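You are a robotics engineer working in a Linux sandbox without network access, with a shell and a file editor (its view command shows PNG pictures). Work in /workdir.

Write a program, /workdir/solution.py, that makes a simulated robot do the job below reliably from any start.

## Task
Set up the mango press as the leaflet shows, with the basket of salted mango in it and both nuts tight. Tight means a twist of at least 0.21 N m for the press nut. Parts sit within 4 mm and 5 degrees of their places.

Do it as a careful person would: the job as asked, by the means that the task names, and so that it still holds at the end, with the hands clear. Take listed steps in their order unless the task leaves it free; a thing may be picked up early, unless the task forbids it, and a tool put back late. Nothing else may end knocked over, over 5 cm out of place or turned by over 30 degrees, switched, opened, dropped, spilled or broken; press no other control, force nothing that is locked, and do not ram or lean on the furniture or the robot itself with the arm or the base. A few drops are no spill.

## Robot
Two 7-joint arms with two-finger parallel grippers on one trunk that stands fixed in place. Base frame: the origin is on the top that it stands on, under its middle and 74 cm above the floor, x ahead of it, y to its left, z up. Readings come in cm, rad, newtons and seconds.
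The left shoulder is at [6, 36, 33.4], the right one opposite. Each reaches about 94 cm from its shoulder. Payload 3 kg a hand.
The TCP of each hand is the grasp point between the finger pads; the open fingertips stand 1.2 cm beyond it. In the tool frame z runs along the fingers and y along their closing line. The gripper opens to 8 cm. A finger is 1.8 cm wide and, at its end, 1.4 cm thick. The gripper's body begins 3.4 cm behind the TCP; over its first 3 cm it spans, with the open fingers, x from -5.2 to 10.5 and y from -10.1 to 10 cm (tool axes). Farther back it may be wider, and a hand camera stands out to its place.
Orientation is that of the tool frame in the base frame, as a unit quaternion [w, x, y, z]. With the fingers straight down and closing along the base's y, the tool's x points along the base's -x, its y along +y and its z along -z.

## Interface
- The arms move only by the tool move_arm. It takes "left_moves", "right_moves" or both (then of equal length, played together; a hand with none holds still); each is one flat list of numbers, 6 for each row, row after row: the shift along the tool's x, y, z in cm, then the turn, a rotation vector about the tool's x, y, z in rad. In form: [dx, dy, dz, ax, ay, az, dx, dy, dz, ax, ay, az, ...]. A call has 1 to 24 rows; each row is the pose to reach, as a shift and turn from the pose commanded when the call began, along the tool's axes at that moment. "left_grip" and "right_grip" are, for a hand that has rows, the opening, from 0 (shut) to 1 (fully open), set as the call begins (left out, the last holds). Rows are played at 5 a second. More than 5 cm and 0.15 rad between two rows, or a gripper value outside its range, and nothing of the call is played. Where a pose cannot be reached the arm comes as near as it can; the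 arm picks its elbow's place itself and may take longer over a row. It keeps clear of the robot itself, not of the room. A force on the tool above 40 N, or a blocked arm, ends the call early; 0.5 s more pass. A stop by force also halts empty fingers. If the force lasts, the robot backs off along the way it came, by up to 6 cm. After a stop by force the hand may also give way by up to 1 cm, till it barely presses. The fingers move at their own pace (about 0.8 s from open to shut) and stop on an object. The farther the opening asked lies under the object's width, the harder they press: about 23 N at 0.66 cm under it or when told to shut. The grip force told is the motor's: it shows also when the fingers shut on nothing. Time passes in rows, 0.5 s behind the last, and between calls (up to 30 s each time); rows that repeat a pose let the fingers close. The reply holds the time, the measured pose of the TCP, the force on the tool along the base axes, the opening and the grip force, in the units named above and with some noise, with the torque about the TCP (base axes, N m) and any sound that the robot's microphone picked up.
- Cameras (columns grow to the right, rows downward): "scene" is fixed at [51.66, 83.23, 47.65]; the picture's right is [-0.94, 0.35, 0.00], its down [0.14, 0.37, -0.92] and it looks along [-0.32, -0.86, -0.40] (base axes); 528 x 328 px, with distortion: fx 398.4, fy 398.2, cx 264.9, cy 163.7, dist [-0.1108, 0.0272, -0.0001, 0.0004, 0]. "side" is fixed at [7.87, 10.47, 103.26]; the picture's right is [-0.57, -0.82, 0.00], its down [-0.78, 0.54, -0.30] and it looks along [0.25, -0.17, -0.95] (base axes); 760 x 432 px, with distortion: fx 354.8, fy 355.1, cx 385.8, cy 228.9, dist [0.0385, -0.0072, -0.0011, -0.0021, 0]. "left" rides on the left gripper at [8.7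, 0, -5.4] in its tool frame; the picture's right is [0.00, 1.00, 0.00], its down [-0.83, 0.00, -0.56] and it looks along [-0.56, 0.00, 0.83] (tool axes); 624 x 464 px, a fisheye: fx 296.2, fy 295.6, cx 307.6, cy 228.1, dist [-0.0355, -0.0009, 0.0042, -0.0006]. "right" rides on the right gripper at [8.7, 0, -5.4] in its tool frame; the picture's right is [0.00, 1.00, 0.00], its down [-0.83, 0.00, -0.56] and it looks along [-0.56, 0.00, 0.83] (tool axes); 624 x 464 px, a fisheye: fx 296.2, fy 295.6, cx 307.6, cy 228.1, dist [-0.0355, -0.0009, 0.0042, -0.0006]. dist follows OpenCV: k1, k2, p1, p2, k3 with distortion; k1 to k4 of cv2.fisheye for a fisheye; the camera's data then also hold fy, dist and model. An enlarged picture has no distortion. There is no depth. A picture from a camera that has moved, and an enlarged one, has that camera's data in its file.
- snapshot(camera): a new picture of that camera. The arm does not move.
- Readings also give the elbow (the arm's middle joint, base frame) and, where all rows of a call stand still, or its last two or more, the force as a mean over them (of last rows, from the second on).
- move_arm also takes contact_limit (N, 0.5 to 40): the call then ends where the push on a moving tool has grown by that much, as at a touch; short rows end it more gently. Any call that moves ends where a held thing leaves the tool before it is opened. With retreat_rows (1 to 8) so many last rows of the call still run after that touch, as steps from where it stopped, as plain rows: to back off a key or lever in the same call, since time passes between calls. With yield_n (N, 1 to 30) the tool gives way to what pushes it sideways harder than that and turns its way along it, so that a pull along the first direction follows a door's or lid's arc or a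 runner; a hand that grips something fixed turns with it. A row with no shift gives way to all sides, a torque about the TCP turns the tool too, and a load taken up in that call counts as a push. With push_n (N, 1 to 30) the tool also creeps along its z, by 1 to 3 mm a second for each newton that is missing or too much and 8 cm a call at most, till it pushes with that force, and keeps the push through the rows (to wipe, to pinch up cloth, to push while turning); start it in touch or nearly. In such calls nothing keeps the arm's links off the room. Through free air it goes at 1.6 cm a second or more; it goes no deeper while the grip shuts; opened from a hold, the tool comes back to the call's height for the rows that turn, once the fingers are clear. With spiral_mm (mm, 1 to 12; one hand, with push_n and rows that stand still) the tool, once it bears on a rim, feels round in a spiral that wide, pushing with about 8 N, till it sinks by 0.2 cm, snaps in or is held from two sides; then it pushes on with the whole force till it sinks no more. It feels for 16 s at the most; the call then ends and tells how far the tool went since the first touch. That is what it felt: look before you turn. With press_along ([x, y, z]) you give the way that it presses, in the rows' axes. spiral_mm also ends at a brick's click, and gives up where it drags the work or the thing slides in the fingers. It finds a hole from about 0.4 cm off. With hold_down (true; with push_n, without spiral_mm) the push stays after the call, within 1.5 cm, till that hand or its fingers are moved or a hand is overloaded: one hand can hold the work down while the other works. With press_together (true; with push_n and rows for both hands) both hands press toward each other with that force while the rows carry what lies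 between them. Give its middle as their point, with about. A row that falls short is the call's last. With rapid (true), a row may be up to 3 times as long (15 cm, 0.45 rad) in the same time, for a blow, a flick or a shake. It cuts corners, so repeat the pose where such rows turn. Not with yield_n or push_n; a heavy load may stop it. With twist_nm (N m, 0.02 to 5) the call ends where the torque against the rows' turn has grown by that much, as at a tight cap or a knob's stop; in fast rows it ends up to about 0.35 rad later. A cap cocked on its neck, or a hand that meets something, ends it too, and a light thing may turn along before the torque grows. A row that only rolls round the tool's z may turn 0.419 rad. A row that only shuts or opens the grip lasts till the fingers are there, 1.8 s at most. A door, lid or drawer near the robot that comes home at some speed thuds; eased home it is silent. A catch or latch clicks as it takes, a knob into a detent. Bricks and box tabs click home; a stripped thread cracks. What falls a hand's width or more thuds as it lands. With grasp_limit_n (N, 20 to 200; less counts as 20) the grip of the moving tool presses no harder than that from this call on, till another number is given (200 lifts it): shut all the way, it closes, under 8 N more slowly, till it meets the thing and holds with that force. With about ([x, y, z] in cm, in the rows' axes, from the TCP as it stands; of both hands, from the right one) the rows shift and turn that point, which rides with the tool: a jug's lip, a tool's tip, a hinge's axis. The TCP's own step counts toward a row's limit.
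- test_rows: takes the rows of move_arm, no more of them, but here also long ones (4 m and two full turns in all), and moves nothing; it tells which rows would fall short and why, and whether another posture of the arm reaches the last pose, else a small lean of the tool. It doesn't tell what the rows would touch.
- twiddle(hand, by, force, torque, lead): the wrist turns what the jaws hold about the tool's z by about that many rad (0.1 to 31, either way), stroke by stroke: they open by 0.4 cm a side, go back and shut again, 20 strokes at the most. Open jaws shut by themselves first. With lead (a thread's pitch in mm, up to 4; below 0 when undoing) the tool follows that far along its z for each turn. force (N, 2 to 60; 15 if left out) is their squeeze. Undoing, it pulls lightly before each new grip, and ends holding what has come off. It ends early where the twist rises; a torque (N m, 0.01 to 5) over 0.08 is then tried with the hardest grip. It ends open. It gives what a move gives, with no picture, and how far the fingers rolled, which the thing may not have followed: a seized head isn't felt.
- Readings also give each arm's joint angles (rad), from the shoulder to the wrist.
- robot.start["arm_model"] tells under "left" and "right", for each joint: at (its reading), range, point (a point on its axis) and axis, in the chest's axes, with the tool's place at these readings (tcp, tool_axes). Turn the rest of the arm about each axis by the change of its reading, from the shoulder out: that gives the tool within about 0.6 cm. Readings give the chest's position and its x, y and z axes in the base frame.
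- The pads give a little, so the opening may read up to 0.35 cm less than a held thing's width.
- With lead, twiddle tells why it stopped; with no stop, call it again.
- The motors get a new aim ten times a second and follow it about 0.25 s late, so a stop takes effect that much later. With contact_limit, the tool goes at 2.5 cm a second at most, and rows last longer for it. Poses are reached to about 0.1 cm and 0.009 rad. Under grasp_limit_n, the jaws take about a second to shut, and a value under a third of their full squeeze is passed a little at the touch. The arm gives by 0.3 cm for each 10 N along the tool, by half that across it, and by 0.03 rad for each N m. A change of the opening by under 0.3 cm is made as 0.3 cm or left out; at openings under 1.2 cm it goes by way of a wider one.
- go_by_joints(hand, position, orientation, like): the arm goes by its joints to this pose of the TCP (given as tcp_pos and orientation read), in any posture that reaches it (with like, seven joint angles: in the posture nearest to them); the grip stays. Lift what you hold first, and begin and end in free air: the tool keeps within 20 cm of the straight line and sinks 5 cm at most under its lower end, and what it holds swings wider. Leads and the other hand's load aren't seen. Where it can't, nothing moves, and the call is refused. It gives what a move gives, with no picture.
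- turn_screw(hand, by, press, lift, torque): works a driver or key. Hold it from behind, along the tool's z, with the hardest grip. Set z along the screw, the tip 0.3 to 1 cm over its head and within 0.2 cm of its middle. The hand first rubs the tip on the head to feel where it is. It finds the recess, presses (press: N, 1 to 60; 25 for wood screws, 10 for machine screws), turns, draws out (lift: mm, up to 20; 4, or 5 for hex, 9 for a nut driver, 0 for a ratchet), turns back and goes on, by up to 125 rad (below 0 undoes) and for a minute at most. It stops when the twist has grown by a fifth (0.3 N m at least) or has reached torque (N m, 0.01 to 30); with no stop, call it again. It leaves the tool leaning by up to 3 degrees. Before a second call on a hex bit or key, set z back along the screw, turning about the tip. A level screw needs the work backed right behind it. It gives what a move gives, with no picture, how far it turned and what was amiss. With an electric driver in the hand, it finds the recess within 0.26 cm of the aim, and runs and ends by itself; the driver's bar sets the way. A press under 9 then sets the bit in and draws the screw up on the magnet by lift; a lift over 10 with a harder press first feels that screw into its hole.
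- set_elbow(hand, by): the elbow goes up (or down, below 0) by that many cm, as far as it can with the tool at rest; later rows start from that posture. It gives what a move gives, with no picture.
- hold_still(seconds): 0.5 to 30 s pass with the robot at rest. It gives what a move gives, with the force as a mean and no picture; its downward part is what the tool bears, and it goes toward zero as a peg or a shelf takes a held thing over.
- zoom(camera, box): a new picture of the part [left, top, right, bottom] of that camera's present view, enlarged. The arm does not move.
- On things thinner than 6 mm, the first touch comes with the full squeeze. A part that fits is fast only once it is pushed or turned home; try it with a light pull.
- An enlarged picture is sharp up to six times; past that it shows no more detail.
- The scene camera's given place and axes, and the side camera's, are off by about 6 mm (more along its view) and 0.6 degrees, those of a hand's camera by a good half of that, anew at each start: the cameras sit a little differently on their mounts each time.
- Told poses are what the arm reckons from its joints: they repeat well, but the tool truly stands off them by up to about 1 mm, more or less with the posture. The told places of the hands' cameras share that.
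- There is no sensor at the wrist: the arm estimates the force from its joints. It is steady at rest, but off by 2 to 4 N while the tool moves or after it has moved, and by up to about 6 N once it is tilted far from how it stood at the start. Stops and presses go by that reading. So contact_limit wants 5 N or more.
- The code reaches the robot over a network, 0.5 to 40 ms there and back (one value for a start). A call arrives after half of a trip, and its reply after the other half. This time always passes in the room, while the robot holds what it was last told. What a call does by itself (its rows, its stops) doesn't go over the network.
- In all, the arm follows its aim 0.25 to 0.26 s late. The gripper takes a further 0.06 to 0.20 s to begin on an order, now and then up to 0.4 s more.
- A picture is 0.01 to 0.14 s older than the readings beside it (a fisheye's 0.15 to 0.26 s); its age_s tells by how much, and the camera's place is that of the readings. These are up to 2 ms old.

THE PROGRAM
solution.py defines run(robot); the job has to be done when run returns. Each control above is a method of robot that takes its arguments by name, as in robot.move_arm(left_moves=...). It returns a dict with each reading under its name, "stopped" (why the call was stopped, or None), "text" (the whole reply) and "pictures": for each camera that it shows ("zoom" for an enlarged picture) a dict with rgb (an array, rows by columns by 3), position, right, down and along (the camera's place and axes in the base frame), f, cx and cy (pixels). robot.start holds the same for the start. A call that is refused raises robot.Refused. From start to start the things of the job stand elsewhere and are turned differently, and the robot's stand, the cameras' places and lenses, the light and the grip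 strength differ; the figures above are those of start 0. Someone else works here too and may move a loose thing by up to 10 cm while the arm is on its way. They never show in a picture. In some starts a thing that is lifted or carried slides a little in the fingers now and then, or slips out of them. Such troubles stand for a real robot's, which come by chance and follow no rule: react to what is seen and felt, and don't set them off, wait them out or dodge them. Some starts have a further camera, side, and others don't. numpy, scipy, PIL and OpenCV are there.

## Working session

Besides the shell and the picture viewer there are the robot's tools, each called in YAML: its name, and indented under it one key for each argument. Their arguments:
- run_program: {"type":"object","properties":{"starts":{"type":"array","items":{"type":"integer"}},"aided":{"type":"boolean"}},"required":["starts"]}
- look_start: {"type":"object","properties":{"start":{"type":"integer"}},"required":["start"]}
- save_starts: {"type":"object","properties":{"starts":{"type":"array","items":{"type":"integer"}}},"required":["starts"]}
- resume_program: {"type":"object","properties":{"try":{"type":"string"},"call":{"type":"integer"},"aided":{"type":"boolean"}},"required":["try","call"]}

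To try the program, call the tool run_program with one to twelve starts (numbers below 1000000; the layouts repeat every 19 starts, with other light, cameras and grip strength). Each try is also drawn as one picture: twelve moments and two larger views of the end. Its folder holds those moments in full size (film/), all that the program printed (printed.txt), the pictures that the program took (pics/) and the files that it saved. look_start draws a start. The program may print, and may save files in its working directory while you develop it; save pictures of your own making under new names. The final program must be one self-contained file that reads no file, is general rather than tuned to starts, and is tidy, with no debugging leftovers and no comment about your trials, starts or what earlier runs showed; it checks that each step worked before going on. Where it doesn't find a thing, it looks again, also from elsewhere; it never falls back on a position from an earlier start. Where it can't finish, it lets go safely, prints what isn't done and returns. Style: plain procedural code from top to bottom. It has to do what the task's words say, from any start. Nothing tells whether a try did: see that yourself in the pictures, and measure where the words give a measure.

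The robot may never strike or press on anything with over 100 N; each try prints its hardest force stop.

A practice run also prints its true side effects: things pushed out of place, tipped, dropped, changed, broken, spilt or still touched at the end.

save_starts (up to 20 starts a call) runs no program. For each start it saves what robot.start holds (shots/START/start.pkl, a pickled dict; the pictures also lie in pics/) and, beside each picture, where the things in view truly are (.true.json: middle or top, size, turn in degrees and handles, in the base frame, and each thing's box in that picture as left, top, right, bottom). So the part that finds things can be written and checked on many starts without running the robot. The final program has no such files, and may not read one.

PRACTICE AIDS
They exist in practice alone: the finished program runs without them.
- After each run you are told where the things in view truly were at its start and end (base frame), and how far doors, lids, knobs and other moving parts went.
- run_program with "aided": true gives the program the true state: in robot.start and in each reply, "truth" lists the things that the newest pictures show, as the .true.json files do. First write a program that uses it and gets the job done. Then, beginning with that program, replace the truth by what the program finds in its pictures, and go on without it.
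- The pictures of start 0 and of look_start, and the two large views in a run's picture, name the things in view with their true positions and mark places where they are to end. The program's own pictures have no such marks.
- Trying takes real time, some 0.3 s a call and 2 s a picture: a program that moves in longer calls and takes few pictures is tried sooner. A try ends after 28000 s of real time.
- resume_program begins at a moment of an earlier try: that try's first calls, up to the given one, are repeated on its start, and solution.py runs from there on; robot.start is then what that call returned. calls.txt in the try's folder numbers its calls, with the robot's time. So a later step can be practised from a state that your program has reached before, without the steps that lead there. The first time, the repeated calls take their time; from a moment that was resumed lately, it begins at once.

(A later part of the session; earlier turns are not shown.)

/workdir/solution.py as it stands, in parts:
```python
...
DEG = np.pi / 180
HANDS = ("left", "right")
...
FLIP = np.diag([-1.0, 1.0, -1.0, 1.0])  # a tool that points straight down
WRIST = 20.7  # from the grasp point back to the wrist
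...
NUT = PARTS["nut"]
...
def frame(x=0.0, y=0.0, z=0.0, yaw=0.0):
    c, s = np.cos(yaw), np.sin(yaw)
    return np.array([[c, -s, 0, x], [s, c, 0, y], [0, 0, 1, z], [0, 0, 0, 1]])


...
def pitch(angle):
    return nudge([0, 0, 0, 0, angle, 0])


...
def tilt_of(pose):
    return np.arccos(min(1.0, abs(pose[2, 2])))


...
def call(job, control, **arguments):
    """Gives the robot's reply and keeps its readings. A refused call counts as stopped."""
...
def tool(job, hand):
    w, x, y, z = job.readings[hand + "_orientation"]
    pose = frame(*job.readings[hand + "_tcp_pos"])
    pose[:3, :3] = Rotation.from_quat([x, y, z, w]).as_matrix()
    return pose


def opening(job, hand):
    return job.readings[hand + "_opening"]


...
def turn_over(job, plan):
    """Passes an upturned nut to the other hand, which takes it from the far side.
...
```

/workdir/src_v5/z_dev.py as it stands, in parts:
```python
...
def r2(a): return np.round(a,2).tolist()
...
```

run_program:
  starts: [141,142,143,144,145,146,147,148,149,150]

```text
start 141: the program ran to its end; ended at 996 s after 593 calls; force stops 0; side effects: none; picture: runs/073_start141/film.png
truly, at the start (base frame, cm): brine dish middle [38.2, 22.8, 2.1], turned -90.0 degrees; mango basket middle [37.4, -15.3, 4.3], turned -90.0 degrees; pressing plate middle [21.7, 21.8, 2.3], turned 29.0 degrees; pressure block middle [37.6, 32.8, 3.5], turned -131.0 degrees; press bar middle [23.8, -18.9, 1.6], turned -90.0 degrees; press nut middle [30.0, -13.2, 1.5], turned -90.0 degrees; press nut middle [28.5, -24.0, 1.5], turned -171.0 degrees; mango press leaflet middle [57.7, 9.5, 13.3], turned -93.0 degrees
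truly, at the end (base frame, cm): brine dish middle [33.0, 3.4, 4.2], turned -123.0 degrees; mango basket middle [33.1, 3.3, 6.8], turned -90.0 degrees; pressing plate middle [33.0, 3.3, 10.0], turned 34.0 degrees; pressure block middle [33.0, 3.3, 12.0], turned -152.0 degrees; press bar middle [32.9, 3.3, 14.6], turned -91.0 degrees; press nut middle [32.8, -4.4, 16.1], turned -121.0 degrees; press nut middle [33.1, 11.1, 16.1], turned 178.0 degrees; mango press leaflet middle [57.7, 9.5, 13.3], turned -93.0 degrees
Trying the nut again: while lifting the nut: stopped in row 7 (right hand): the held thing left the tool.
The mango press is set up, and both nuts are tight.

start 142: the program ran to its end; ended at 976 s after 585 calls; force stops 0; side effects: none; picture: runs/073_start142/film.png
truly, at the start (base frame, cm): brine dish middle [38.2, 12.8, 2.1], turned -90.0 degrees; mango basket middle [38.8, -26.2, 4.3], turned -90.0 degrees; pressing plate middle [27.5, 13.2, 2.3], turned 171.0 degrees; pressure block middle [38.3, 21.9, 3.5], turned -70.0 degrees; press bar middle [23.8, -28.9, 1.6], turned -90.0 degrees; press nut middle [43.3, -35.7, 1.5], turned -82.0 degrees; press nut middle [31.5, -28.1, 1.5], turned 119.0 degrees; mango press leaflet middle [58.6, 3.4, 13.3], turned -87.0 degrees; press bed middle [33.0, -6.7, 8.6], turned -90.0 degrees; press work board middle [33.0, -6.7, 0.4], turned -90.0 degrees
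truly, at the end (base frame, cm): brine dish middle [33.0, -6.8, 4.2], turned -122.0 degrees; mango basket middle [33.0, -6.8, 6.8], turned -63.0 degrees; pressing plate middle [32.9, -6.8, 10.0], turned -164.0 degrees; pressure block middle [32.9, -6.8, 12.0], turned -49.0 degrees; press bar middle [33.0, -6.8, 14.6], turned -91.0 degrees; press nut middle [32.9, -14.5, 16.1], turned 52.0 degrees; press nut middle [33.1, 1.1, 16.1], turned 115.0 degrees; mango press leaflet middle [58.6, 3.4, 13.3], turned -87.0 degrees
The mango press is set up, and both nuts are tight.

start 143: the program ran to its end; ended at 1138 s after 679 calls; force stops 0; side effects: none; picture: runs/073_start143/film.png
truly, at the start (base frame, cm): brine dish middle [38.2, 22.8, 2.1], turned -90.0 degrees; mango basket middle [38.8, -16.2, 4.3], turned -90.0 degrees; pressing plate middle [26.7, 23.2, 2.3], turned -23.0 degrees; pressure block middle [31.5, 33.4, 3.5], turned 51.0 degrees; press bar middle [23.8, -18.9, 1.6], turned -90.0 degrees; press nut middle [39.4, -23.5, 1.5], turned -87.0 degrees; press nut middle [34.3, -27.3, 1.5], turned 17.0 degrees; mango press leaflet middle [60.9, -3.4, 13.3], turned -92.0 degrees; press bed middle [33.0, 3.3, 8.6], turned -90.0 degrees; press work board middle [33.0, 3.3, 0.4], turned -90.0 degrees
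truly, at the end (base frame, cm): brine dish middle [32.9, 3.3, 4.2], turned -47.0 degrees; mango basket middle [33.0, 3.3, 6.8], turned -91.0 degrees; pressing plate middle [33.1, 3.4, 10.0], turned -14.0 degrees; pressure block middle [33.1, 3.4, 12.0], turned 66.0 degrees; press bar middle [32.9, 3.3, 14.6], turned -90.0 degrees; press nut middle [33.0, 11.2, 16.1], turned -31.0 degrees; press nut middle [32.9, -4.4, 16.1], turned -1.0 degrees; mango press leaflet middle [60.9, -3.4, 13.3], turned -92.0 degrees
Trying the dish again: while lifting the dish: stopped in row 6 (right hand): the held thing left the tool.
Trying the dish again: the dish has been moved.
Trying the basket again: the basket has been moved.
Trying the block again: while lifting the block: stopped in row 6 (right hand): the held thing left the tool.
The mango press is set up, and both nuts are tight.

start 144: the program ran to its end; ended at 1041 s after 600 calls; force stops 1, the hardest at 40 N; side effects: none; picture: runs/073_start144/film.png
truly, at the start (base frame, cm): brine dish middle [38.2, 22.8, 2.1], turned -90.0 degrees; mango basket middle [38.8, -16.2, 4.3], turned -90.0 degrees; pressing plate middle [21.6, 28.7, 2.3], turned -34.0 degrees; pressure block middle [35.7, 32.5, 3.5], turned 153.0 degrees; press bar middle [23.8, -18.9, 1.6], turned -90.0 degrees; press nut middle [37.7, -23.8, 1.5], turned -67.0 degrees; press nut middle [30.5, -25.7, 1.5], turned -90.0 degrees; mango press leaflet middle [58.7, 5.7, 13.3], turned -96.0 degrees
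truly, at the end (base frame, cm): brine dish middle [33.0, 3.4, 4.2], turned -90.0 degrees; mango basket middle [33.0, 3.4, 6.8], turned -88.0 degrees; pressing plate middle [33.0, 3.4, 10.0], turned -39.0 degrees; pressure block middle [33.0, 3.4, 12.0], turned 147.0 degrees; press bar middle [32.9, 3.3, 14.6], turned -91.0 degrees; press nut middle [32.9, -4.4, 16.1], turned -20.0 degrees; press nut middle [33.1, 11.2, 16.1], turned -136.0 degrees; mango press leaflet middle [58.7, 5.7, 13.3], turned -96.0 degrees
Trying the dish again: the dish has been moved.
The mango press is set up, and both nuts are tight.

start 145: the program ran to its end; ended at 1071 s after 655 calls; force stops 0; side effects: none; picture: runs/073_start145/film.png
truly, at the start (base frame, cm): brine dish middle [38.2, 22.8, 2.1], turned -90.0 degrees; mango basket middle [38.8, -16.2, 4.3], turned -90.0 degrees; pressing plate middle [23.4, 20.7, 2.3], turned -173.0 degrees; pressure block middle [35.0, 33.3, 3.5], turned 157.0 degrees; press bar middle [21.7, -26.1, 1.6], turned -48.0 degrees; press nut middle [23.9, -10.8, 1.5], turned 155.0 degrees; press nut middle [39.2, -25.6, 1.5], turned 177.0 degrees; mango press leaflet middle [58.2, 11.3, 13.3], turned -93.0 degrees; press bed middle [33.0, 3.3, 8.6], turned -90.0 degrees; press work board middle [33.0, 3.3, 0.4], turned -90.0 degrees
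truly, at the end (base frame, cm): brine dish middle [33.0, 3.3, 4.2], turned -124.0 degrees; mango basket middle [33.1, 3.3, 6.8], turned -91.0 degrees; pressing plate middle [33.1, 3.3, 10.0], turned -149.0 degrees; pressure block middle [33.2, 3.3, 12.0], turned 166.0 degrees; press bar middle [33.1, 3.3, 14.6], turned 90.0 degrees; press nut middle [33.0, -4.5, 16.1], turned -168.0 degrees; press nut middle [33.0, 11.1, 16.1], turned -126.0 degrees; mango press leaflet middle [58.2, 11.3, 13.3], turned -93.0 degrees
Trying the bar again: the bar had to be put in the open first.
The mango press is set up, and both nuts are tight.

start 146: the program ran to its end; ended at 1255 s after 788 calls; force stops 0; side effects: none; picture: runs/073_start146/film.png
truly, at the start (base frame, cm): brine dish middle [33.2, 22.8, 2.1], turned -90.0 degrees; mango basket middle [33.8, -16.2, 4.3], turned -90.0 degrees; pressing plate middle [21.0, 21.8, 2.3], turned -90.0 degrees; pressure block middle [32.0, 32.7, 3.5], turned -116.0 degrees; press bar middle [18.8, -18.9, 1.6], turned -90.0 degrees; press nut middle [33.3, -26.8, 1.5], turned 42.0 degrees; press nut middle [17.1, -2.5, 1.5], turned -106.0 degrees; mango press leaflet middle [53.8, -8.0, 13.3], turned -89.0 degrees; press bed middle [28.0, 3.3, 8.6], turned -90.0 degrees; press work board middle [28.0, 3.3, 0.4], turned -90.0 degrees
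truly, at the end (base frame, cm): brine dish middle [28.0, 3.3, 4.2], turned -122.0 degrees; mango basket middle [28.0, 3.4, 6.8], turned -67.0 degrees; pressing plate middle [28.0, 3.3, 10.0], turned -66.0 degrees; pressure block middle [28.1, 3.3, 12.0], turned -122.0 degrees; press bar middle [28.0, 3.3, 14.6], turned -91.0 degrees; press nut middle [28.2, 11.1, 16.1], turned 101.0 degrees; press nut middle [27.8, -4.5, 16.1], turned -84.0 degrees; mango press leaflet middle [54.2, -8.0, 13.3], turned -90.0 degrees
Trying the basket again: while lifting the basket: stopped in row 6 (left hand): the held thing left the tool.
Trying the basket again: the basket has been moved.
Trying the bar again: while lifting the bar: stopped in row 9 (left hand): the held thing left the tool.
Trying the bar again: the bar has been moved.
Trying the nut again: the nut has been moved.
Trying the nut again: while lifting the nut: stopped in row 6 (left hand): the held thing left the tool.
Trying the nut again: the nut has been moved.
Trying the nut again: the nut lay upside down.
Trying the nut again: the nut has been moved.
The mango press is set up, and both nuts are tight.

start 147: the program ran to its end; ended at 1100 s after 651 calls; force stops 0; side effects: none; picture: runs/073_start147/film.png
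truly, at the start (base frame, cm): brine dish middle [38.2, 22.8, 2.1], turned -90.0 degrees; mango basket middle [37.4, -14.4, 4.3], turned -169.0 degrees; pressing plate middle [21.8, 23.0, 2.3], turned 33.0 degrees; pressure block middle [21.2, 13.2, 3.5], turned -68.0 degrees; press bar middle [23.8, -18.9, 1.6], turned -90.0 degrees; press nut middle [30.0, -13.2, 1.5], turned -90.0 degrees; press nut middle [36.2, -24.8, 1.5], turned 2.0 degrees; mango press leaflet middle [60.2, 10.0, 13.3], turned -89.0 degrees; press bed middle [33.0, 3.3, 8.6], turned -90.0 degrees; press work board middle [33.0, 3.3, 0.4], turned -90.0 degrees
truly, at the end (base frame, cm): brine dish middle [33.0, 3.3, 4.2], turned -123.0 degrees; mango basket middle [33.0, 3.3, 6.8], turned -96.0 degrees; pressing plate middle [33.1, 3.3, 10.0], turned 46.0 degrees; pressure block middle [33.1, 3.2, 12.0], turned -133.0 degrees; press bar middle [33.0, 3.3, 14.6], turned -91.0 degrees; press nut middle [32.9, -4.4, 16.1], turned -117.0 degrees; press nut middle [33.1, 11.2, 16.1], turned -3.0 degrees; mango press leaflet middle [60.2, 10.0, 13.3], turned -89.0 degrees
Trying the basket again: while lifting the basket: stopped in row 4 (right hand): the held thing left the tool.
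Trying the basket again: the basket has been moved.
Trying the plate again: while lifting the plate: stopped in row 5 (right hand): the held thing left the tool.
Trying the nut again: while lifting the nut: stopped in row 6 (right hand): the held thing left the tool.
The mango press is set up, and both nuts are tight.

start 148: the program ran to its end; ended at 1020 s after 605 calls; force stops 0; side effects: none; picture: runs/073_start148/film.png
truly, at the start (base frame, cm): brine dish middle [33.2, 17.8, 2.1], turned -90.0 degrees; mango basket middle [33.8, -21.2, 4.3], turned -90.0 degrees; pressing plate middle [21.0, 16.8, 2.3], turned -90.0 degrees; pressure block middle [20.0, 24.3, 3.5], turned -76.0 degrees; press bar middle [18.8, -23.9, 1.6], turned -90.0 degrees; press nut middle [18.0, 1.6, 1.5], turned 104.0 degrees; press nut middle [24.5, -32.1, 1.5], turned 87.0 degrees; mango press leaflet middle [55.2, 6.1, 13.3], turned -89.0 degrees; press bed middle [28.0, -1.7, 8.6], turned -90.0 degrees; press work board middle [28.0, -1.7, 0.4], turned -90.0 degrees
truly, at the end (base frame, cm): brine dish middle [28.1, -1.6, 4.2], turned -122.0 degrees; mango basket middle [28.1, -1.6, 6.8], turned -44.0 degrees; pressing plate middle [28.2, -1.6, 10.0], turned -66.0 degrees; pressure block middle [28.2, -1.6, 12.0], turned -81.0 degrees; press bar middle [28.0, -1.6, 14.6], turned -91.0 degrees; press nut middle [27.9, -9.4, 16.1], turned 16.0 degrees; press nut middle [28.1, 6.2, 16.1], turned 54.0 degrees; mango press leaflet middle [55.2, 6.1, 13.3], turned -89.0 degrees
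Trying the basket again: the basket has been moved.
The mango press is set up, and both nuts are tight.

start 149: the program ran to its end; ended at 988 s after 572 calls; force stops 0; side effects: none; picture: runs/073_start149/film.png
truly, at the start (base frame, cm): brine dish middle [38.4, 22.0, 2.1], turned 11.0 degrees; mango basket middle [38.8, -16.2, 4.3], turned -90.0 degrees; pressing plate middle [23.4, 21.2, 2.3], turned -5.0 degrees; pressure block middle [21.9, 10.6, 3.5], turned 175.0 degrees; press bar middle [23.8, -18.9, 1.6], turned -90.0 degrees; press nut middle [30.0, -13.2, 1.5], turned -90.0 degrees; press nut middle [29.8, -21.4, 1.5], turned -150.0 degrees; mango press leaflet middle [60.6, -4.5, 13.3], turned -92.0 degrees; press bed middle [33.0, 3.3, 8.6], turned -90.0 degrees; press work board middle [33.0, 3.3, 0.4], turned -90.0 degrees
truly, at the end (base frame, cm): brine dish middle [33.0, 3.2, 4.2], turned -62.0 degrees; mango basket middle [33.0, 3.2, 6.8], turned -61.0 degrees; pressing plate middle [33.0, 3.3, 10.0], turned 5.0 degrees; pressure block middle [33.0, 3.3, 12.0], turned -135.0 degrees; press bar middle [32.9, 3.3, 14.6], turned -90.0 degrees; press nut middle [32.9, -4.5, 16.1], turned -124.0 degrees; press nut middle [33.0, 11.1, 16.1], turned -162.0 degrees; mango press leaflet middle [60.6, -4.5, 13.3], turned -92.0 degrees
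The mango press is set up, and both nuts are tight.

start 150: the program ran to its end; ended at 1074 s after 637 calls; force stops 0; side effects: none; picture: runs/073_start150/film.png
truly, at the start (base frame, cm): brine dish middle [33.2, 12.8, 2.1], turned -90.0 degrees; mango basket middle [33.8, -26.2, 4.3], turned -90.0 degrees; pressing plate middle [17.0, 18.1, 2.3], turned -179.0 degrees; pressure block middle [32.9, 23.5, 3.5], turned 46.0 degrees; press bar middle [18.8, -28.9, 1.6], turned -90.0 degrees; press nut middle [23.7, -26.8, 1.5], turned -123.0 degrees; press nut middle [23.4, -32.7, 1.5], turned -110.0 degrees; mango press leaflet middle [54.1, -8.0, 13.3], turned -91.0 degrees; press bed middle [28.0, -6.7, 8.6], turned -90.0 degrees; press work board middle [28.0, -6.7, 0.4], turned -90.0 degrees
truly, at the end (base frame, cm): brine dish middle [28.0, -6.7, 4.2], turned -106.0 degrees; mango basket middle [28.1, -6.7, 6.8], turned -60.0 degrees; pressing plate middle [28.2, -6.8, 10.0], turned 175.0 degrees; pressure block middle [28.2, -6.7, 12.0], turned 40.0 degrees; press bar middle [28.1, -6.6, 14.6], turned 89.0 degrees; press nut middle [28.1, 1.1, 16.1], turned -138.0 degrees; press nut middle [27.9, -14.5, 16.1], turned -121.0 degrees; mango press leaflet middle [54.1, -8.0, 13.3], turned -91.0 degrees
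Trying the bar again: the bar had to be put in the open first.
The mango press is set up, and both nuts are tight.
```

```bash
cd /workdir; ls runs/073_start144 runs/073_start144/film; head -5 runs/073_start144/calls.txt; grep -n -i -E 'force|stop' runs/073_start144/calls.txt | head; python3 - <<'E'
from PIL import Image
print(Image.open('/workdir/runs/073_start144/film.png').size)
E
```

```text
runs/073_start144:
calls.txt
film
film.png
pics
printed.txt
solution.py

runs/073_start144/film:
00_0s.png
01_23s.png
02_69s.png
03_95s.png
04_126s.png
05_177s.png
06_224s.png
07_310s.png
08_384s.png
09_619s.png
10_946s.png
11_1041s.png
1 2.7 s go_by_joints
2 5.8 s go_by_joints
3 6.8 s hold_still
4 6.8 s snapshot
5 7.9 s hold_still
(1280, 1000)
```

View /workdir/runs/073_start146/film.png

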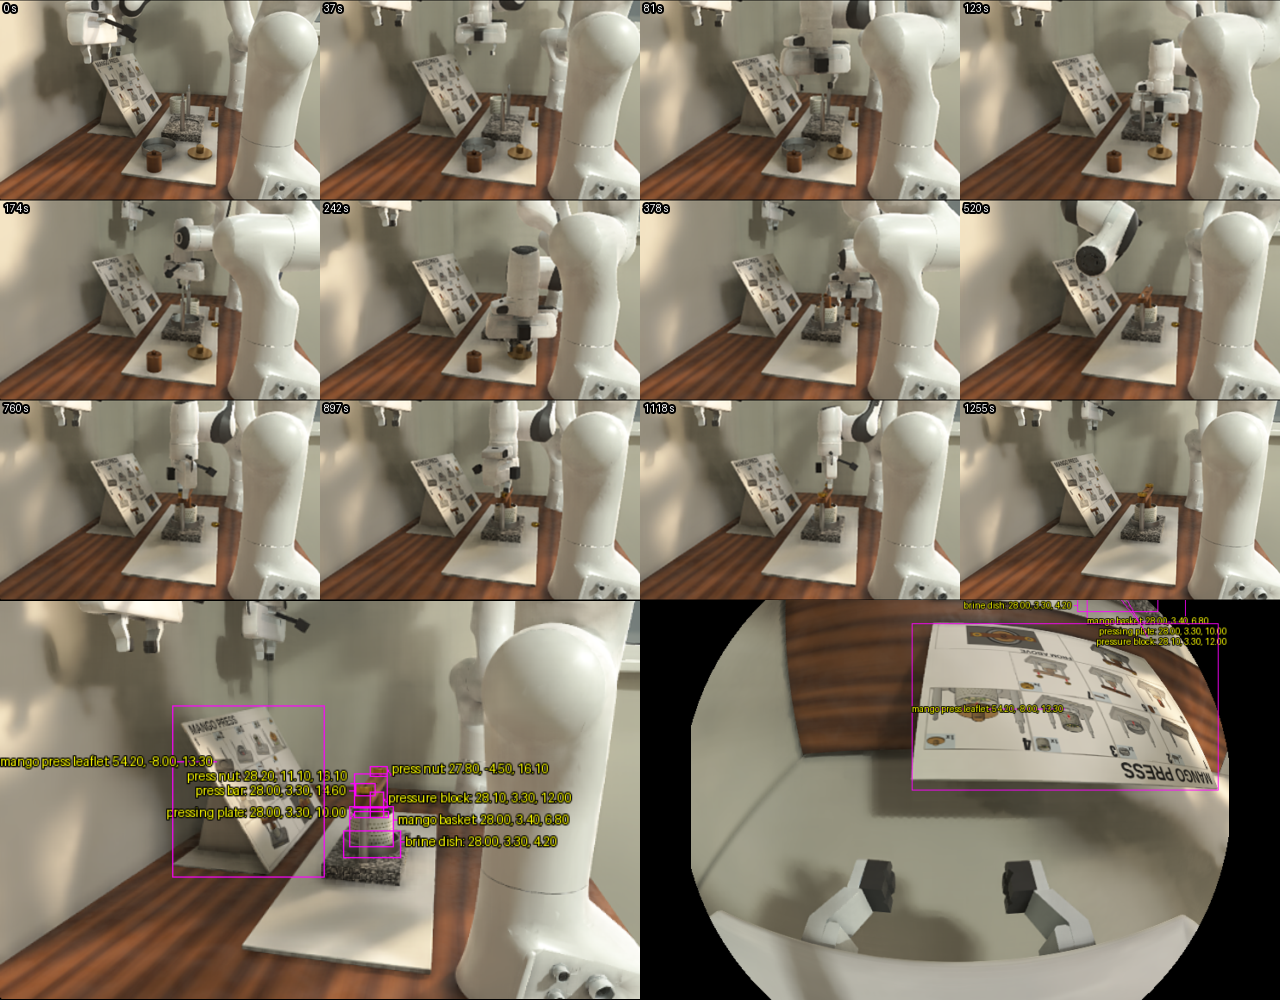

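```bash
cd /workdir && python3 - <<'E'
import glob, cv2, numpy as np
fs=sorted(glob.glob('runs/073_start146/film/*.png'))
print([ (f.split('/')[-1], cv2.imread(f).shape) for f in fs][:2])
im0=cv2.imread(fs[0],0).astype(np.float32)
h,w=im0.shape
x0,x1,y0,y1=[int(v) for v in (w*.33,w*.45,h*.45,h*.62)]
for f in fs:
    im=cv2.imread(f,0).astype(np.float32)
    win=cv2.createHanningWindow((x1-x0,y1-y0),cv2.CV_32F)
    print(f.split('/')[-1], np.round(cv2.phaseCorrelate(im0[y0:y1,x0:x1].copy(),im[y0:y1,x0:x1].copy(),win)[0],2))
tiles=[]
for s in range(141,151):
    im=cv2.imread(sorted(glob.glob(f'runs/073_start{s}/film/*.png'))[-1])
    im=cv2.resize(im,(528,328)); cv2.putText(im,str(s),(5,20),0,.7,(0,255,255),2)
    tiles.append(im)
tiles+= [np.zeros_like(tiles[0])]*2
cv2.imwrite('m.png',np.vstack([np.hstack(tiles[i:i+3]) for i in range(0,12,3)]))
E
awk '$2>480 && $2<580' runs/073_start146/calls.txt | tr '\n' ';' | cut -c1-2500
```

```text
[('00_0s.png', (400, 640, 3)), ('01_37s.png', (400, 640, 3))]
00_0s.png [0. 0.]
01_37s.png [-0.04  0.03]
02_81s.png [-0.03  0.01]
03_123s.png [-0.07  0.04]
04_174s.png [-0.09  0.1 ]
05_242s.png [-0.11  0.04]
06_378s.png [-0.15  0.04]
07_520s.png [-0.1   0.04]
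08_760s.png [-2.42 -0.14]
09_897s.png [-2.41 -0.14]
10_1118s.png [-2.36 -0.08]
11_1255s.png [-2.24 -0.28]
393 481.6 s move_arm;394 482.3 s move_arm;395 483.3 s hold_still;396 483.4 s snapshot;397 489.1 s move_arm;398 491.5 s move_arm;399 492.2 s move_arm;400 492.9 s move_arm;401 493.7 s move_arm;402 494.7 s hold_still;403 494.7 s snapshot;404 498.5 s move_arm;405 499.2 s move_arm;406 499.9 s move_arm;407 500.7 s move_arm;408 501.8 s move_arm;409 504.9 s move_arm;410 506.0 s hold_still;411 506.0 s snapshot;412 507.3 s move_arm;413 508.8 s move_arm;414 511.1 s move_arm;415 513.2 s move_arm;416 514.3 s move_arm;417 518.3 s go_by_joints;418 519.8 s move_arm;419 522.9 s go_by_joints;420 527.0 s move_arm;421 527.9 s move_arm;422 528.6 s move_arm;423 529.3 s move_arm;424 533.7 s move_arm;425 534.4 s move_arm;426 535.1 s move_arm;427 535.9 s move_arm;428 537.3 s move_arm;429 538.4 s move_arm;430 541.0 s move_arm;431 544.2 s go_by_joints;432 545.2 s move_arm;433 548.5 s go_by_joints;434 550.0 s move_arm;435 552.1 s hold_still;436 553.4 s move_arm;437 554.3 s test_rows;438 554.3 s test_rows;439 555.8 s move_arm;440 556.6 s move_arm;441 557.6 s hold_still;442 557.6 s snapshot;443 558.9 s test_rows;444 558.9 s test_rows;445 560.1 s move_arm;446 560.8 s move_arm;447 561.8 s hold_still;448 561.9 s snapshot;449 567.6 s move_arm;450 570.2 s move_arm;451 570.9 s move_arm;452 571.6 s move_arm;453 572.4 s move_arm;454 573.4 s hold_still;455 573.4 s snapshot;456 577.3 s move_arm;457 578.1 s move_arm;458 578.8 s move_arm;459 579.5 s move_arm;
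```

View /workdir/m.png

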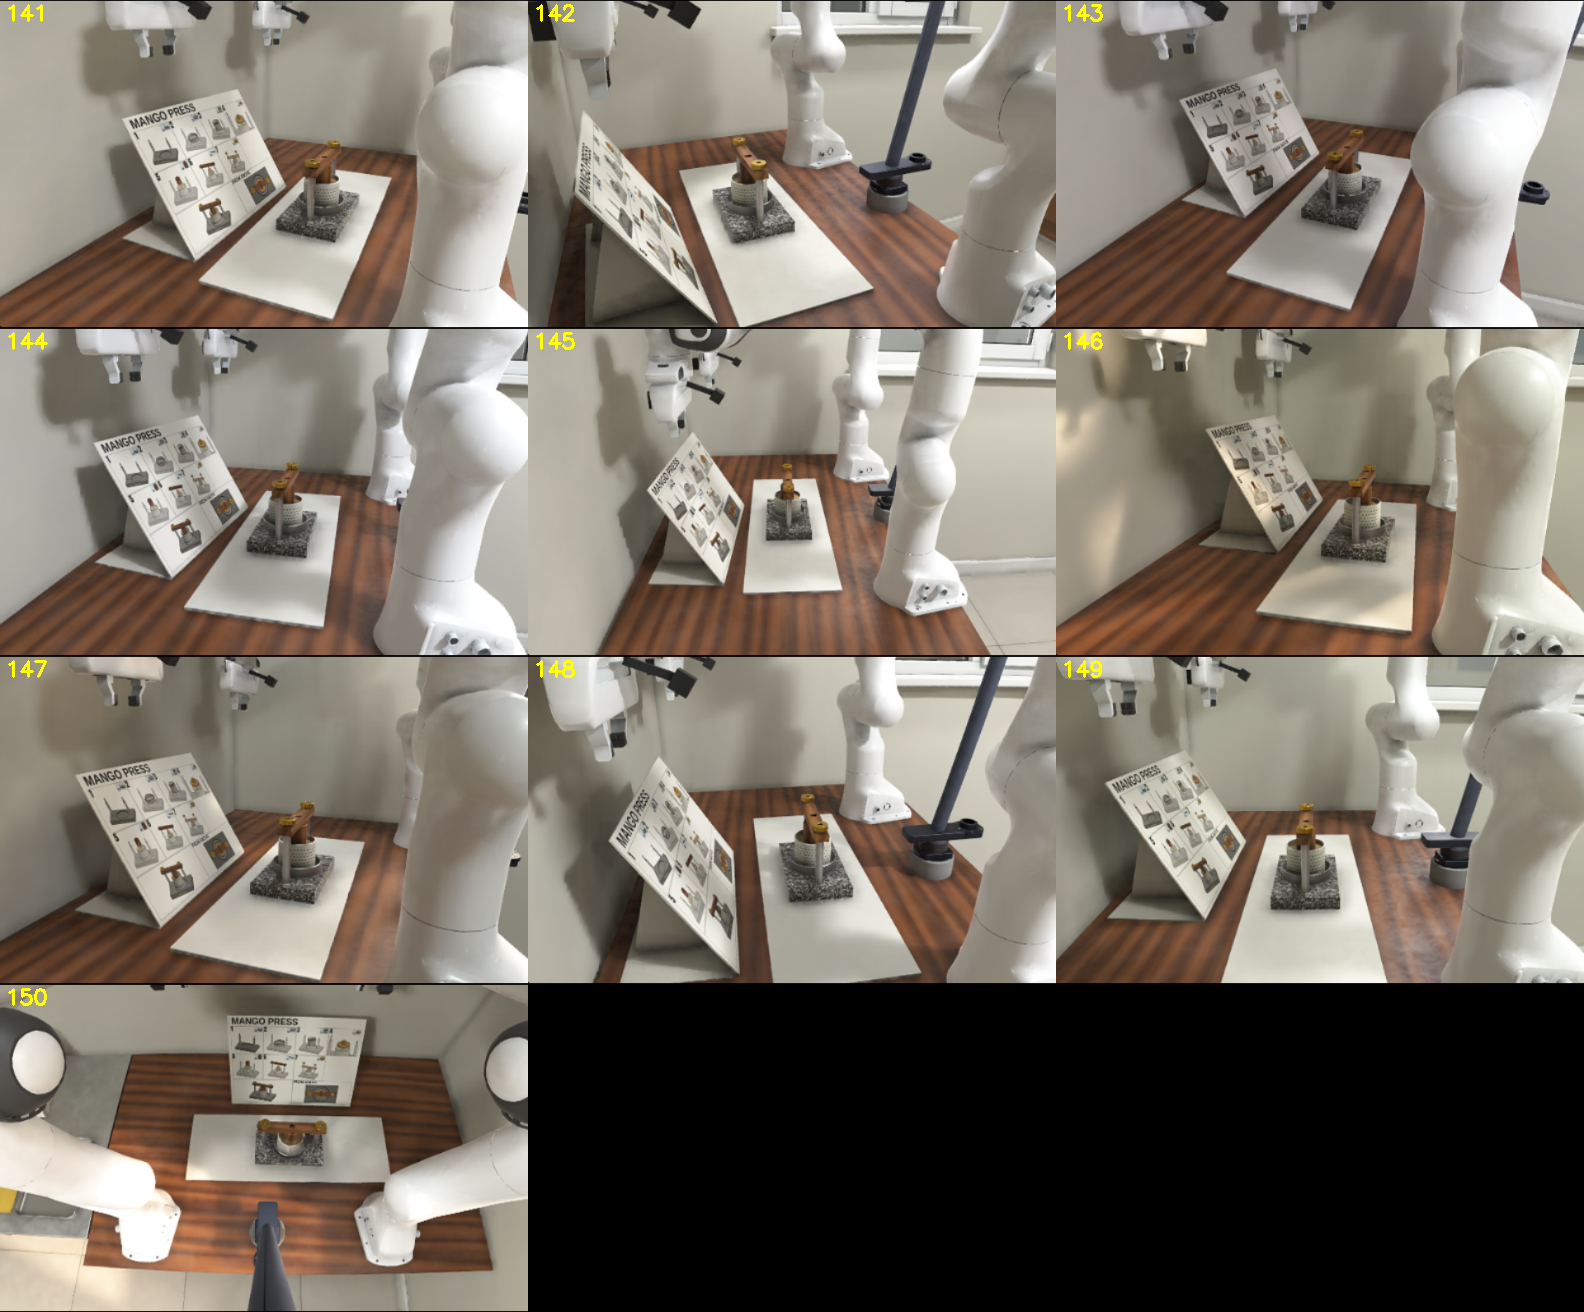

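```bash
cd /workdir && cmp solution.py final_v5.py && echo same && cat mkt.sh && cat src/t_flip.py && sed -n 1,80p src/z_dev.py && ls src
```

```text
same
#!/bin/bash
# mkt.sh test_name 'extra python line'
cd /workdir; (cat src/a_head.py src/b_arm.py src/c_vision.py src/d_job.py src/z_dev.py src/t_$1.py; echo "$2") > solution.py; python3 -c "import solution" && rm -rf __pycache__

def restore(robot,run,i):
    l=pickle.load(open(f'/workdir/runs/{run}/log.pkl','rb'))
    mount={h:[e['mount'] for e in l[:i] if e['hand']==h][-1] for h in HANDS}
    e=l[i-1]
    return Record(robot=robot,readings=robot.start,hand=e['hand'],mount=mount,board=e['board'],bed=e['bed'],loose=e['loose'],built=e['built'],barred=[],carried=e['plan'] and Record(**e['plan']))
def run(robot):
    job=restore(robot,'032_start69',66); plan=job.carried
    call(job,'hold_still',seconds=0.5)
    print(is_upturned(look(job,job.hand),plan.hold))
    _sj=set_jaws
    def sj(job,hand,w,force=200):
        _sj(job,hand,w,force)
        if tilt_of(tool(job,hand))>1: look(job,hand); say('jaws',hand,w,opening(job,hand),[(r2(tool(job,h)[:3,3]),job.readings[h+'_wrist_force']) for h in HANDS])
    globals()['set_jaws']=sj
    turn_over(job,plan); let_go(job)
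    real=is_upturned; n=[0]
    def fake(*a):
        n[0]+=1; r=real(*a); say('UPTURNED',r); return r or n[0]==1
    globals()['is_upturned']=fake
    print([(a,r2(p[:3,3])) for a,p in job.built])
    build(job,'nut',-POST)
    search(job,survey(job))
    travel(job, job.hand, aside(job.hand))


# ==== DEV HOOKS
import pickle, time
NAMES={'brine dish':'dish','mango basket':'basket','pressing plate':'plate','pressure block':'block','press bar':'bar','press nut':'nut','press bed':'bed'}
LOG=[]; STATE=Record(job=None,truth=None,worst=0)
def say(*a):
    with open('log.txt','a') as f: print(f"[{STATE.job.readings['time_s']:.0f} p{len(LOG)}]",*a,file=f)
def r2(a): return np.round(a,2).tolist()
_call=call
def call(job,control,**a):
    STATE.job=job
    before=job.readings.get(a.get('hand','')+'_elbow')
    r=_call(job,control,**a)
    if r.get('truth'): STATE.truth=r['truth']
    if 'right_elbow' in r:
        gap=r['right_elbow'][1]-(job.board[1,3] if job.board is not None else 8.3)+52
        if gap<4: say('ELBOW gap',round(gap,1),r['right_elbow'],r['right_tcp_pos'])
    if 'text' not in r: say('  stop REFUSED',r['stopped'][:200]); return r
    if control=='test_rows' and 'fall short' in r['text']: say('  no:',r['text'][:110].replace('\n',' '))
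    if control=='twiddle': say('twiddle',a,r.get('fingers rolled'),r.get('strokes'),r['stopped'],r[a['hand']+'_tcp_pos'],r[a['hand']+'_wrist_force'],r[a['hand']+'_wrist_torque'])
    elif r['stopped'] and 'force' in r['stopped']: say('  stop FORCE',control,r['stopped'][:150],[(r[h+'_tcp_pos'],r[h+'_wrist_force']) for h in HANDS],[f.name for f in __import__('traceback').extract_stack()[-6:-1]])
    elif r['stopped']: say('  stop',control,r['stopped'][:110],r.get(job.hand+'_tcp_pos'),r.get(job.hand+'_wrist_force'))
    if a.get(job.hand+'_grip')==0: say('  grip',r[job.hand+'_gripper_force'],r[job.hand+'_opening'])
    if 'spiral_mm' in a or control=='go_by_joints' and (elbow_astray(job,a['hand']) or np.abs(np.array(a['like'])-r[a['hand']+'_joint angles']).max()>0.7): say(control,a if 'spiral_mm' in a else (a['hand'],before,r[a['hand']+'_elbow'],r2(r[a['hand']+'_joint angles'])),r['text'][-300:].replace('\n',' ') if 'spiral_mm' in a else '')
    for line in r['text'].split('\n'):
        if line.lower().startswith(('sound','heard')): say('SOUND',line)
    return r
_look=look
def look(job,hand):
    STATE.truth=None; v=_look(job,hand); T=[]
    for t in STATE.truth or []:
        if t['name'] in NAMES:
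            n=NAMES[t['name']]; c=t['centre']
            T.append((n,frame(c[0],c[1],c[2]-t['size'][2]/2 if n!='bed' else 0.8,(t['yaw']+(90 if n=='bed' else 0))*DEG),t['tilt']))
    import sys
    LOG.append(dict(tag=sys._getframe(1).f_code.co_name,hand=hand,pic={k:x for k,x in v.lens.items() if k!='rgb'},tool=v.tool,opening=opening(job,hand),T=T,bed=job.bed,board=job.board,built=list(job.built),white=job.white[hand],upset=job.upset,truth=STATE.truth,loose=list(job.loose),mount=job.mount[hand],time=job.readings['time_s'],plan=job.carried and dict(vars(job.carried))))
    pickle.dump(LOG,open('log.pkl','wb')); v.T=T
    return v
def off(view,name,pose):
    c=[(p,t) for n,p,t in view.T if n==name]
    if not c: return ''
    p,t=min(c,key=lambda a:np.linalg.norm(a[0][:3,3]-pose[:3,3])); return f"err {r2((pose-p)[:3,3])} tilt {t} yaw {yaw_of(p)/DEG:.0f}"
def hook(name,show):
    f=globals()[name]
    def g(*a,**k):
        r=f(*a,**k); show(r,*a,**k); return r
    globals()[name]=g
hook('calibrate',lambda r,*a:say('calib',r2(r[0][:3,3]),r2(r[1][:2,3]),r2(r[2][:2,3]),round(r[3],2)))
hook('take_stock',lambda r,job,views:say('stock',r,[(n,r2(p[:3,3]),'FALLEN')[:2+has_fallen(p)] for n,p in job.loose]))
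camup=lambda p:round(np.arcsin(p[2,0])/DEG)
hook('choose',lambda c,job,name,ways:say('PLAN',name,'none') if not c else say('PLAN' if c.seat is not None else 'SHIFT',name,c.hand,r2(c.grasp[:3,3]),round(yaw_of(c.grasp@FLIP)/DEG),'->',r2(c.rest[:3,3]),round(yaw_of(c.rest@FLIP)/DEG),'lean',camup(c.grasp),camup(c.rest),'cost',round(c.cost,1),'room',round(clearance(c.hand,c.grasp,free_width(c),obstacles(job,place_of(job,name))),1)))
hook('locate',lambda r,job,view,name,guess,screens,spread:spread==0.25 and say('  locate',name,r2(r[0][:3,3]),round(r[1],2),off(view,name,r[0])))
hook('see_held',lambda r,view,name,hold:say('  held',name,r2(r[0][:3,3]),r2(turn_of(r[0]@inverse(hold))/DEG),'foot',r2((view.tool@r[0])[2,3]),round(r[1],2),'open',LOG[-1]['opening'],off(view,name,view.tool@r[0])))
hook('fit_press',lambda r,job,view,guess,screens,spread:say('  press',r2(r[0][:3,3]),round(yaw_of(r[0])/DEG,1),round(r[1],2),off(view,'bed',r[0])))
hook('refine',lambda r,view,name,pose,screens,spread,reach=8:spread[3]==0.02 and say('  seated',name,r2((inverse(pose)@r[0])[:3,3]),round(tilt_of(r[0])/DEG,1),round(r[1],2),off(view,name,r[0])))
_let_go=let_go
def let_go(job):
    import sys; say('LET GO',sys.exc_info()[1]); _let_go(job)

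import os
if os.path.exists('/workdir/chaos.py'): exec(open('/workdir/chaos.py').read())


def after(name):
    f=globals()[name]
    def g(job,hand,grip,*a):
        r=f(job,hand,grip,*a)
        if STATE.truth is not None and (r or name=='snug_up'):
            v=look(job,hand); say('  after', 'seated nut',off(v,'nut',job.bed@grip),'bed',[(r2(p[:2,3]),round(yaw_of(p)/DEG)) for n,p,t in v.T if n=='bed'])
        return r
    globals()[name]=g
after('run_down'); after('snug_up'); after('feels_tight')


def watch(name):
    f=globals()[name]
    def g(job,hand,*a,**k):
        r=f(job,hand,*a,**k)
        q=job.readings; say('   ',name,hand,q[hand+'_tcp_pos'],round(yaw_of(tool(job,hand)@FLIP)/DEG),'open',q[hand+'_opening'],q[hand+'_wrist_force'],r)
a_head.py
aided_job.py
aided_survey.py
b_arm.py
c_vision.py
d_job.py
t_check.py
t_curve.py
t_elb.py
t_elbow.py
t_elbow2.py
t_flip.py
t_lay.py
t_lift.py
t_park.py
t_reach.py
t_rim.py
t_rim2.py
t_topple.py
t_twist.py
t_weak.py
z_dev.py
```

```bash
cd /workdir
cat > src/t_leaf.py <<'E'

def run(robot):
    job = Record(robot=robot, readings=robot.start, mount={h: np.eye(4) for h in HANDS}, white={h: np.ones(3) for h in HANDS},
                 board=frame(28,3.3), bed=frame(28,3.3,0.8), loose=[], built=[], tried=[], dead_ends=[], carried=None, upset=None, searches=0)
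    call(job,'hold_still',seconds=0.5)
    job.hand=hand=min(HANDS,key=lambda h:opening(job,h))
    holds=[pitch(l*DEG) @ frame(0,0,NUT.grip + 1.2*(np.cos(l*DEG)-1)+0.9*abs(np.sin(l*DEG))) @ FLIP for l in NUT.leans]
    hold=max(holds,key=lambda h:(tool(job,hand)@h)[2,2])
    print(hand,opening(job,hand),r2(tool(job,hand)[:3,3]),'lean',tilt_of(tool(job,hand))/DEG)
    plan=job.carried=Record(name='nut',hand=hand,width=NUT.width,hold=hold,place=frame(),grasp=tool(job,hand))
    inner=call
    def spy(job,control,**a):
        r=inner(job,control,**a)
        h=a.get('hand') or ('left' if 'left_moves' in a else 'right')
        if control=='go_by_joints' or control=='move_arm' and len(a[h+'_moves'])>18:
            s=robot.snapshot(camera='scene')
            L=[(t['centre'],t['yaw'],t['tilt']) for t in s['truth'] if 'leaflet' in t['name']]
            print(control,h,r['stopped'],r[h+'_tcp_pos'],'wrist',r2((tool(job,h)@frame(z=-WRIST))[:3,3]),r2(r[h+'_joint angles']),L)
        return r
    globals()['call']=spy
    turn_over(job,plan)
    pickle.dump(robot.start['arm_model'] if 'arm_model' in robot.start else None,open('model.pkl','wb'))
E
./mkt.sh leaf ''
```

```text
(no output)
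```

resume_program:
  try: "073_start146"
  call: 411
  aided: true

```text
start 146: the program crashed; ended at 507 s after 1 calls; force stops 0; side effects: press nut0 is still touched; picture: runs/074_start146/film.png
truly, at the start (base frame, cm): brine dish middle [33.2, 22.8, 2.1], turned -90.0 degrees; mango basket middle [33.8, -16.2, 4.3], turned -90.0 degrees; pressing plate middle [21.0, 21.8, 2.3], turned -90.0 degrees; pressure block middle [32.0, 32.7, 3.5], turned -116.0 degrees; press bar middle [18.8, -18.9, 1.6], turned -90.0 degrees; press nut middle [33.3, -26.8, 1.5], turned 42.0 degrees; press nut middle [17.1, -2.5, 1.5], turned -106.0 degrees; mango press leaflet middle [53.8, -8.0, 13.3], turned -89.0 degrees; press bed middle [28.0, 3.3, 8.6], turned -90.0 degrees; press work board middle [28.0, 3.3, 0.4], turned -90.0 degrees
truly, at the end (base frame, cm): brine dish middle [28.0, 3.3, 4.2], turned -121.0 degrees; mango basket middle [28.0, 3.3, 6.8], turned -66.0 degrees; pressing plate middle [28.0, 3.3, 10.0], turned -65.0 degrees; pressure block middle [28.1, 3.3, 12.0], turned -121.0 degrees; press bar middle [28.0, 3.2, 14.6], turned -90.0 degrees; press nut middle [29.0, -20.9, 20.2], turned -140.0 degrees; press nut middle [17.1, -2.5, 1.5], turned -106.0 degrees; mango press leaflet middle [53.8, -8.0, 13.3], turned -89.0 degrees; press bed middle [28.0, 3.3, 8.6], turned -90.0 degrees; press work board middle [28.0, 3.3, 0.4], turned -90.0 degrees
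Traceback (most recent call last):
  File "solution.py", line 1558, in run
    call(job,'hold_still',seconds=0.5)
    ~~~~^^^^^^^^^^^^^^^^^^^^^^^^^^^^^^
  File "solution.py", line 1493, in call
    if a.get(job.hand+'_grip')==0: say('  grip',r[job.hand+'_gripper_force'],r[job.hand+'_opening'])
             ^^^^^^^^
AttributeError: 'types.SimpleNamespace' object has no attribute 'hand'
```

```bash
cd /workdir && sed -i "s/job = Record(robot=robot, readings=robot.start, mount/job = Record(robot=robot, hand='left', readings=robot.start, mount/" src/t_leaf.py && ./mkt.sh leaf ''
```

```text
(no output)
```

resume_program:
  try: "073_start146"
  call: 411
  aided: true

```text
start 146: the program ran to its end; ended at 552 s after 37 calls; force stops 0; side effects: press nut0 is still touched; picture: runs/075_start146/film.png
truly, at the start (base frame, cm): brine dish middle [33.2, 22.8, 2.1], turned -90.0 degrees; mango basket middle [33.8, -16.2, 4.3], turned -90.0 degrees; pressing plate middle [21.0, 21.8, 2.3], turned -90.0 degrees; pressure block middle [32.0, 32.7, 3.5], turned -116.0 degrees; press bar middle [18.8, -18.9, 1.6], turned -90.0 degrees; press nut middle [33.3, -26.8, 1.5], turned 42.0 degrees; press nut middle [17.1, -2.5, 1.5], turned -106.0 degrees; mango press leaflet middle [53.8, -8.0, 13.3], turned -89.0 degrees; press bed middle [28.0, 3.3, 8.6], turned -90.0 degrees; press work board middle [28.0, 3.3, 0.4], turned -90.0 degrees
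truly, at the end (base frame, cm): brine dish middle [28.0, 3.3, 4.2], turned -121.0 degrees; mango basket middle [28.0, 3.3, 6.8], turned -66.0 degrees; pressing plate middle [28.0, 3.3, 10.0], turned -65.0 degrees; pressure block middle [28.1, 3.3, 12.0], turned -121.0 degrees; press bar middle [28.0, 3.2, 14.6], turned -90.0 degrees; press nut middle [44.0, -20.0, 33.0], turned -77.0 degrees; press nut middle [17.1, -2.5, 1.5], turned -106.0 degrees; mango press leaflet middle [53.8, -8.0, 13.3], turned -89.0 degrees; press bed middle [28.0, 3.3, 8.6], turned -90.0 degrees; press work board middle [28.0, 3.3, 0.4], turned -90.0 degrees
left 2.88 [28.92, -20.93, 20.99] lean 9.596358621716986
move_arm left None [27.91, -22.13, 30.06] wrist [25.68, -24.76, 50.47] [0.81, 0.33, 0.5, 1.74, -0.32, 1.22, -0.85] [([53.8, -8.0, 13.3], -89.0, 0)]
move_arm left None [34.63, -4.33, 31.78] wrist [35.09, -6.3, 52.38] [0.6, -0.1, 0.36, 2.2, -0.0, 1.13, -0.35] [([53.8, -8.0, 13.3], -89.0, 0)]
move_arm left None [41.4, 13.36, 33.34] wrist [41.99, 13.13, 54.03] [0.4, -0.37, 0.15, 2.45, 0.07, 1.09, 0.15] [([53.8, -8.0, 13.3], -89.0, 0)]
go_by_joints left None [38.93, 10.31, 32.85] wrist [36.42, 30.7, 30.3] [0.31, -0.29, -0.12, 2.87, 1.88, 1.48, 1.31] [([53.8, -8.0, 13.3], -89.0, 0)]
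move_arm right None [44.02, -19.99, 33.99] wrist [43.94, -20.03, 54.69] [0.41, -0.42, -0.01, 2.48, -0.0, 1.07, 0.41] [([53.8, -8.0, 13.3], -89.0, 0)]
go_by_joints right None [40.03, -9.33, 33.97] wrist [40.06, -30.03, 33.96] [0.27, -0.28, -0.06, 2.76, 1.73, 1.43, -0.14] [([53.8, -8.0, 13.3], -89.0, 0)]
move_arm left None [40.0, 1.55, 34.05] wrist [37.36, 21.92, 31.51] [0.45, -0.21, 0.02, 2.74, 2.14, 1.35, 1.3] [([53.8, -8.0, 13.3], -89.0, 0)]
move_arm right None [40.04, -0.28, 34.04] wrist [40.08, -20.98, 34.06] [0.4, -0.19, 0.08, 2.66, 1.96, 1.29, -0.16] [([53.8, -8.0, 13.3], -89.0, 0)]
move_arm left None [38.87, 10.33, 32.87] wrist [36.25, 30.71, 30.36] [0.31, -0.29, -0.12, 2.87, 1.89, 1.48, 1.31] [([53.8, -8.0, 13.3], -89.0, 0)]
go_by_joints left None [44.03, 19.95, 34.04] wrist [44.07, 19.87, 54.74] [0.39, -0.42, 0.0, 2.48, 0.0, 1.08, 0.4] [([53.8, -8.0, 13.3], -89.0, 0)]
move_arm right None [39.99, -9.33, 34.01] wrist [39.99, -30.03, 34.01] [0.27, -0.29, -0.06, 2.76, 1.73, 1.43, -0.13] [([53.8, -8.0, 13.3], -89.0, 0)]
go_by_joints right None [44.02, -19.98, 33.98] wrist [43.98, -19.9, 54.68] [0.4, -0.42, 0.0, 2.48, -0.0, 1.08, 0.4] [([53.8, -8.0, 13.3], -89.0, 0)]
move_arm left None [57.98, 26.13, 38.98] wrist [58.1, 26.13, 59.68] [0.3, -0.09, -0.11, 2.02, -0.01, 1.21, 0.19] [([53.8, -8.0, 13.3], -89.0, 0)]
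```

```bash
cd /workdir && cat > solution.py <<'E'
def run(robot):
    s = robot.hold_still(seconds=0.5)
    print(s["left_tcp_pos"], s["right_tcp_pos"], s["left_opening"], s["right_opening"])
E
awk '$2>575 && $2<765' runs/073_start146/calls.txt | sed 's/ s / /; s/move_arm/m/; s/hold_still/h/; s/snapshot/S/; s/test_rows/t/' | tr '\n' ';'
```

```text
456 577.3 m;457 578.1 m;458 578.8 m;459 579.5 m;460 580.6 m;461 583.8 m;462 584.8 h;463 584.8 S;464 585.6 m;465 586.7 h;466 586.7 S;467 589.5 m;468 590.5 h;469 590.5 S;470 591.4 m;471 592.9 m;472 593.9 h;473 594.0 S;474 594.8 m;475 595.5 m;476 596.2 m;477 598.1 m;478 599.2 h;479 599.2 S;480 600.1 m;481 601.3 m;482 602.3 h;483 602.3 S;484 602.5 t;485 603.6 m;486 604.8 go_by_joints;487 605.8 m;488 606.7 m;489 607.9 go_by_joints;490 609.0 m;491 610.0 m;492 611.0 h;493 611.0 S;494 612.3 m;495 613.5 go_by_joints;496 614.5 m;497 617.0 m;498 617.7 m;499 618.4 m;500 619.2 m;501 682.8 twiddle;502 684.0 m;503 685.6 m;504 686.9 m;505 687.9 h;506 688.0 S;507 689.4 m;508 690.9 go_by_joints;509 691.8 m;510 694.4 m;511 695.1 m;512 696.0 m;513 696.7 m;514 760.1 twiddle;515 761.1 m;516 762.6 m;517 763.9 m;
```

resume_program:
  try: "073_start146"
  call: 436

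```text
start 146: the program ran to its end; ended at 563 s after 1 calls; force stops 1, the hardest at 46 N; side effects: none; picture: runs/076_start146/film.png
truly, at the start (base frame, cm): brine dish middle [33.2, 22.8, 2.1], turned -90.0 degrees; mango basket middle [33.8, -16.2, 4.3], turned -90.0 degrees; pressing plate middle [21.0, 21.8, 2.3], turned -90.0 degrees; pressure block middle [32.0, 32.7, 3.5], turned -116.0 degrees; press bar middle [18.8, -18.9, 1.6], turned -90.0 degrees; press nut middle [33.3, -26.8, 1.5], turned 42.0 degrees; press nut middle [17.1, -2.5, 1.5], turned -106.0 degrees; mango press leaflet middle [53.8, -8.0, 13.3], turned -89.0 degrees; press bed middle [28.0, 3.3, 8.6], turned -90.0 degrees; press work board middle [28.0, 3.3, 0.4], turned -90.0 degrees
truly, at the end (base frame, cm): brine dish middle [28.0, 3.3, 4.2], turned -121.0 degrees; mango basket middle [28.0, 3.3, 6.8], turned -66.0 degrees; pressing plate middle [28.0, 3.3, 10.0], turned -65.0 degrees; pressure block middle [28.1, 3.3, 12.0], turned -121.0 degrees; press bar middle [28.0, 3.2, 14.6], turned -90.0 degrees; press nut middle [43.5, 19.4, 0.7], turned -16.0 degrees; press nut middle [17.1, -2.5, 1.5], turned -106.0 degrees; mango press leaflet middle [53.8, -8.0, 13.3], turned -89.0 degrees; press bed middle [28.0, 3.3, 8.6], turned -90.0 degrees; press work board middle [28.0, 3.3, 0.4], turned -90.0 degrees
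[58.04, 26.11, 38.93] [44.0, -20.0, 34.01] 4.94 4.88
```

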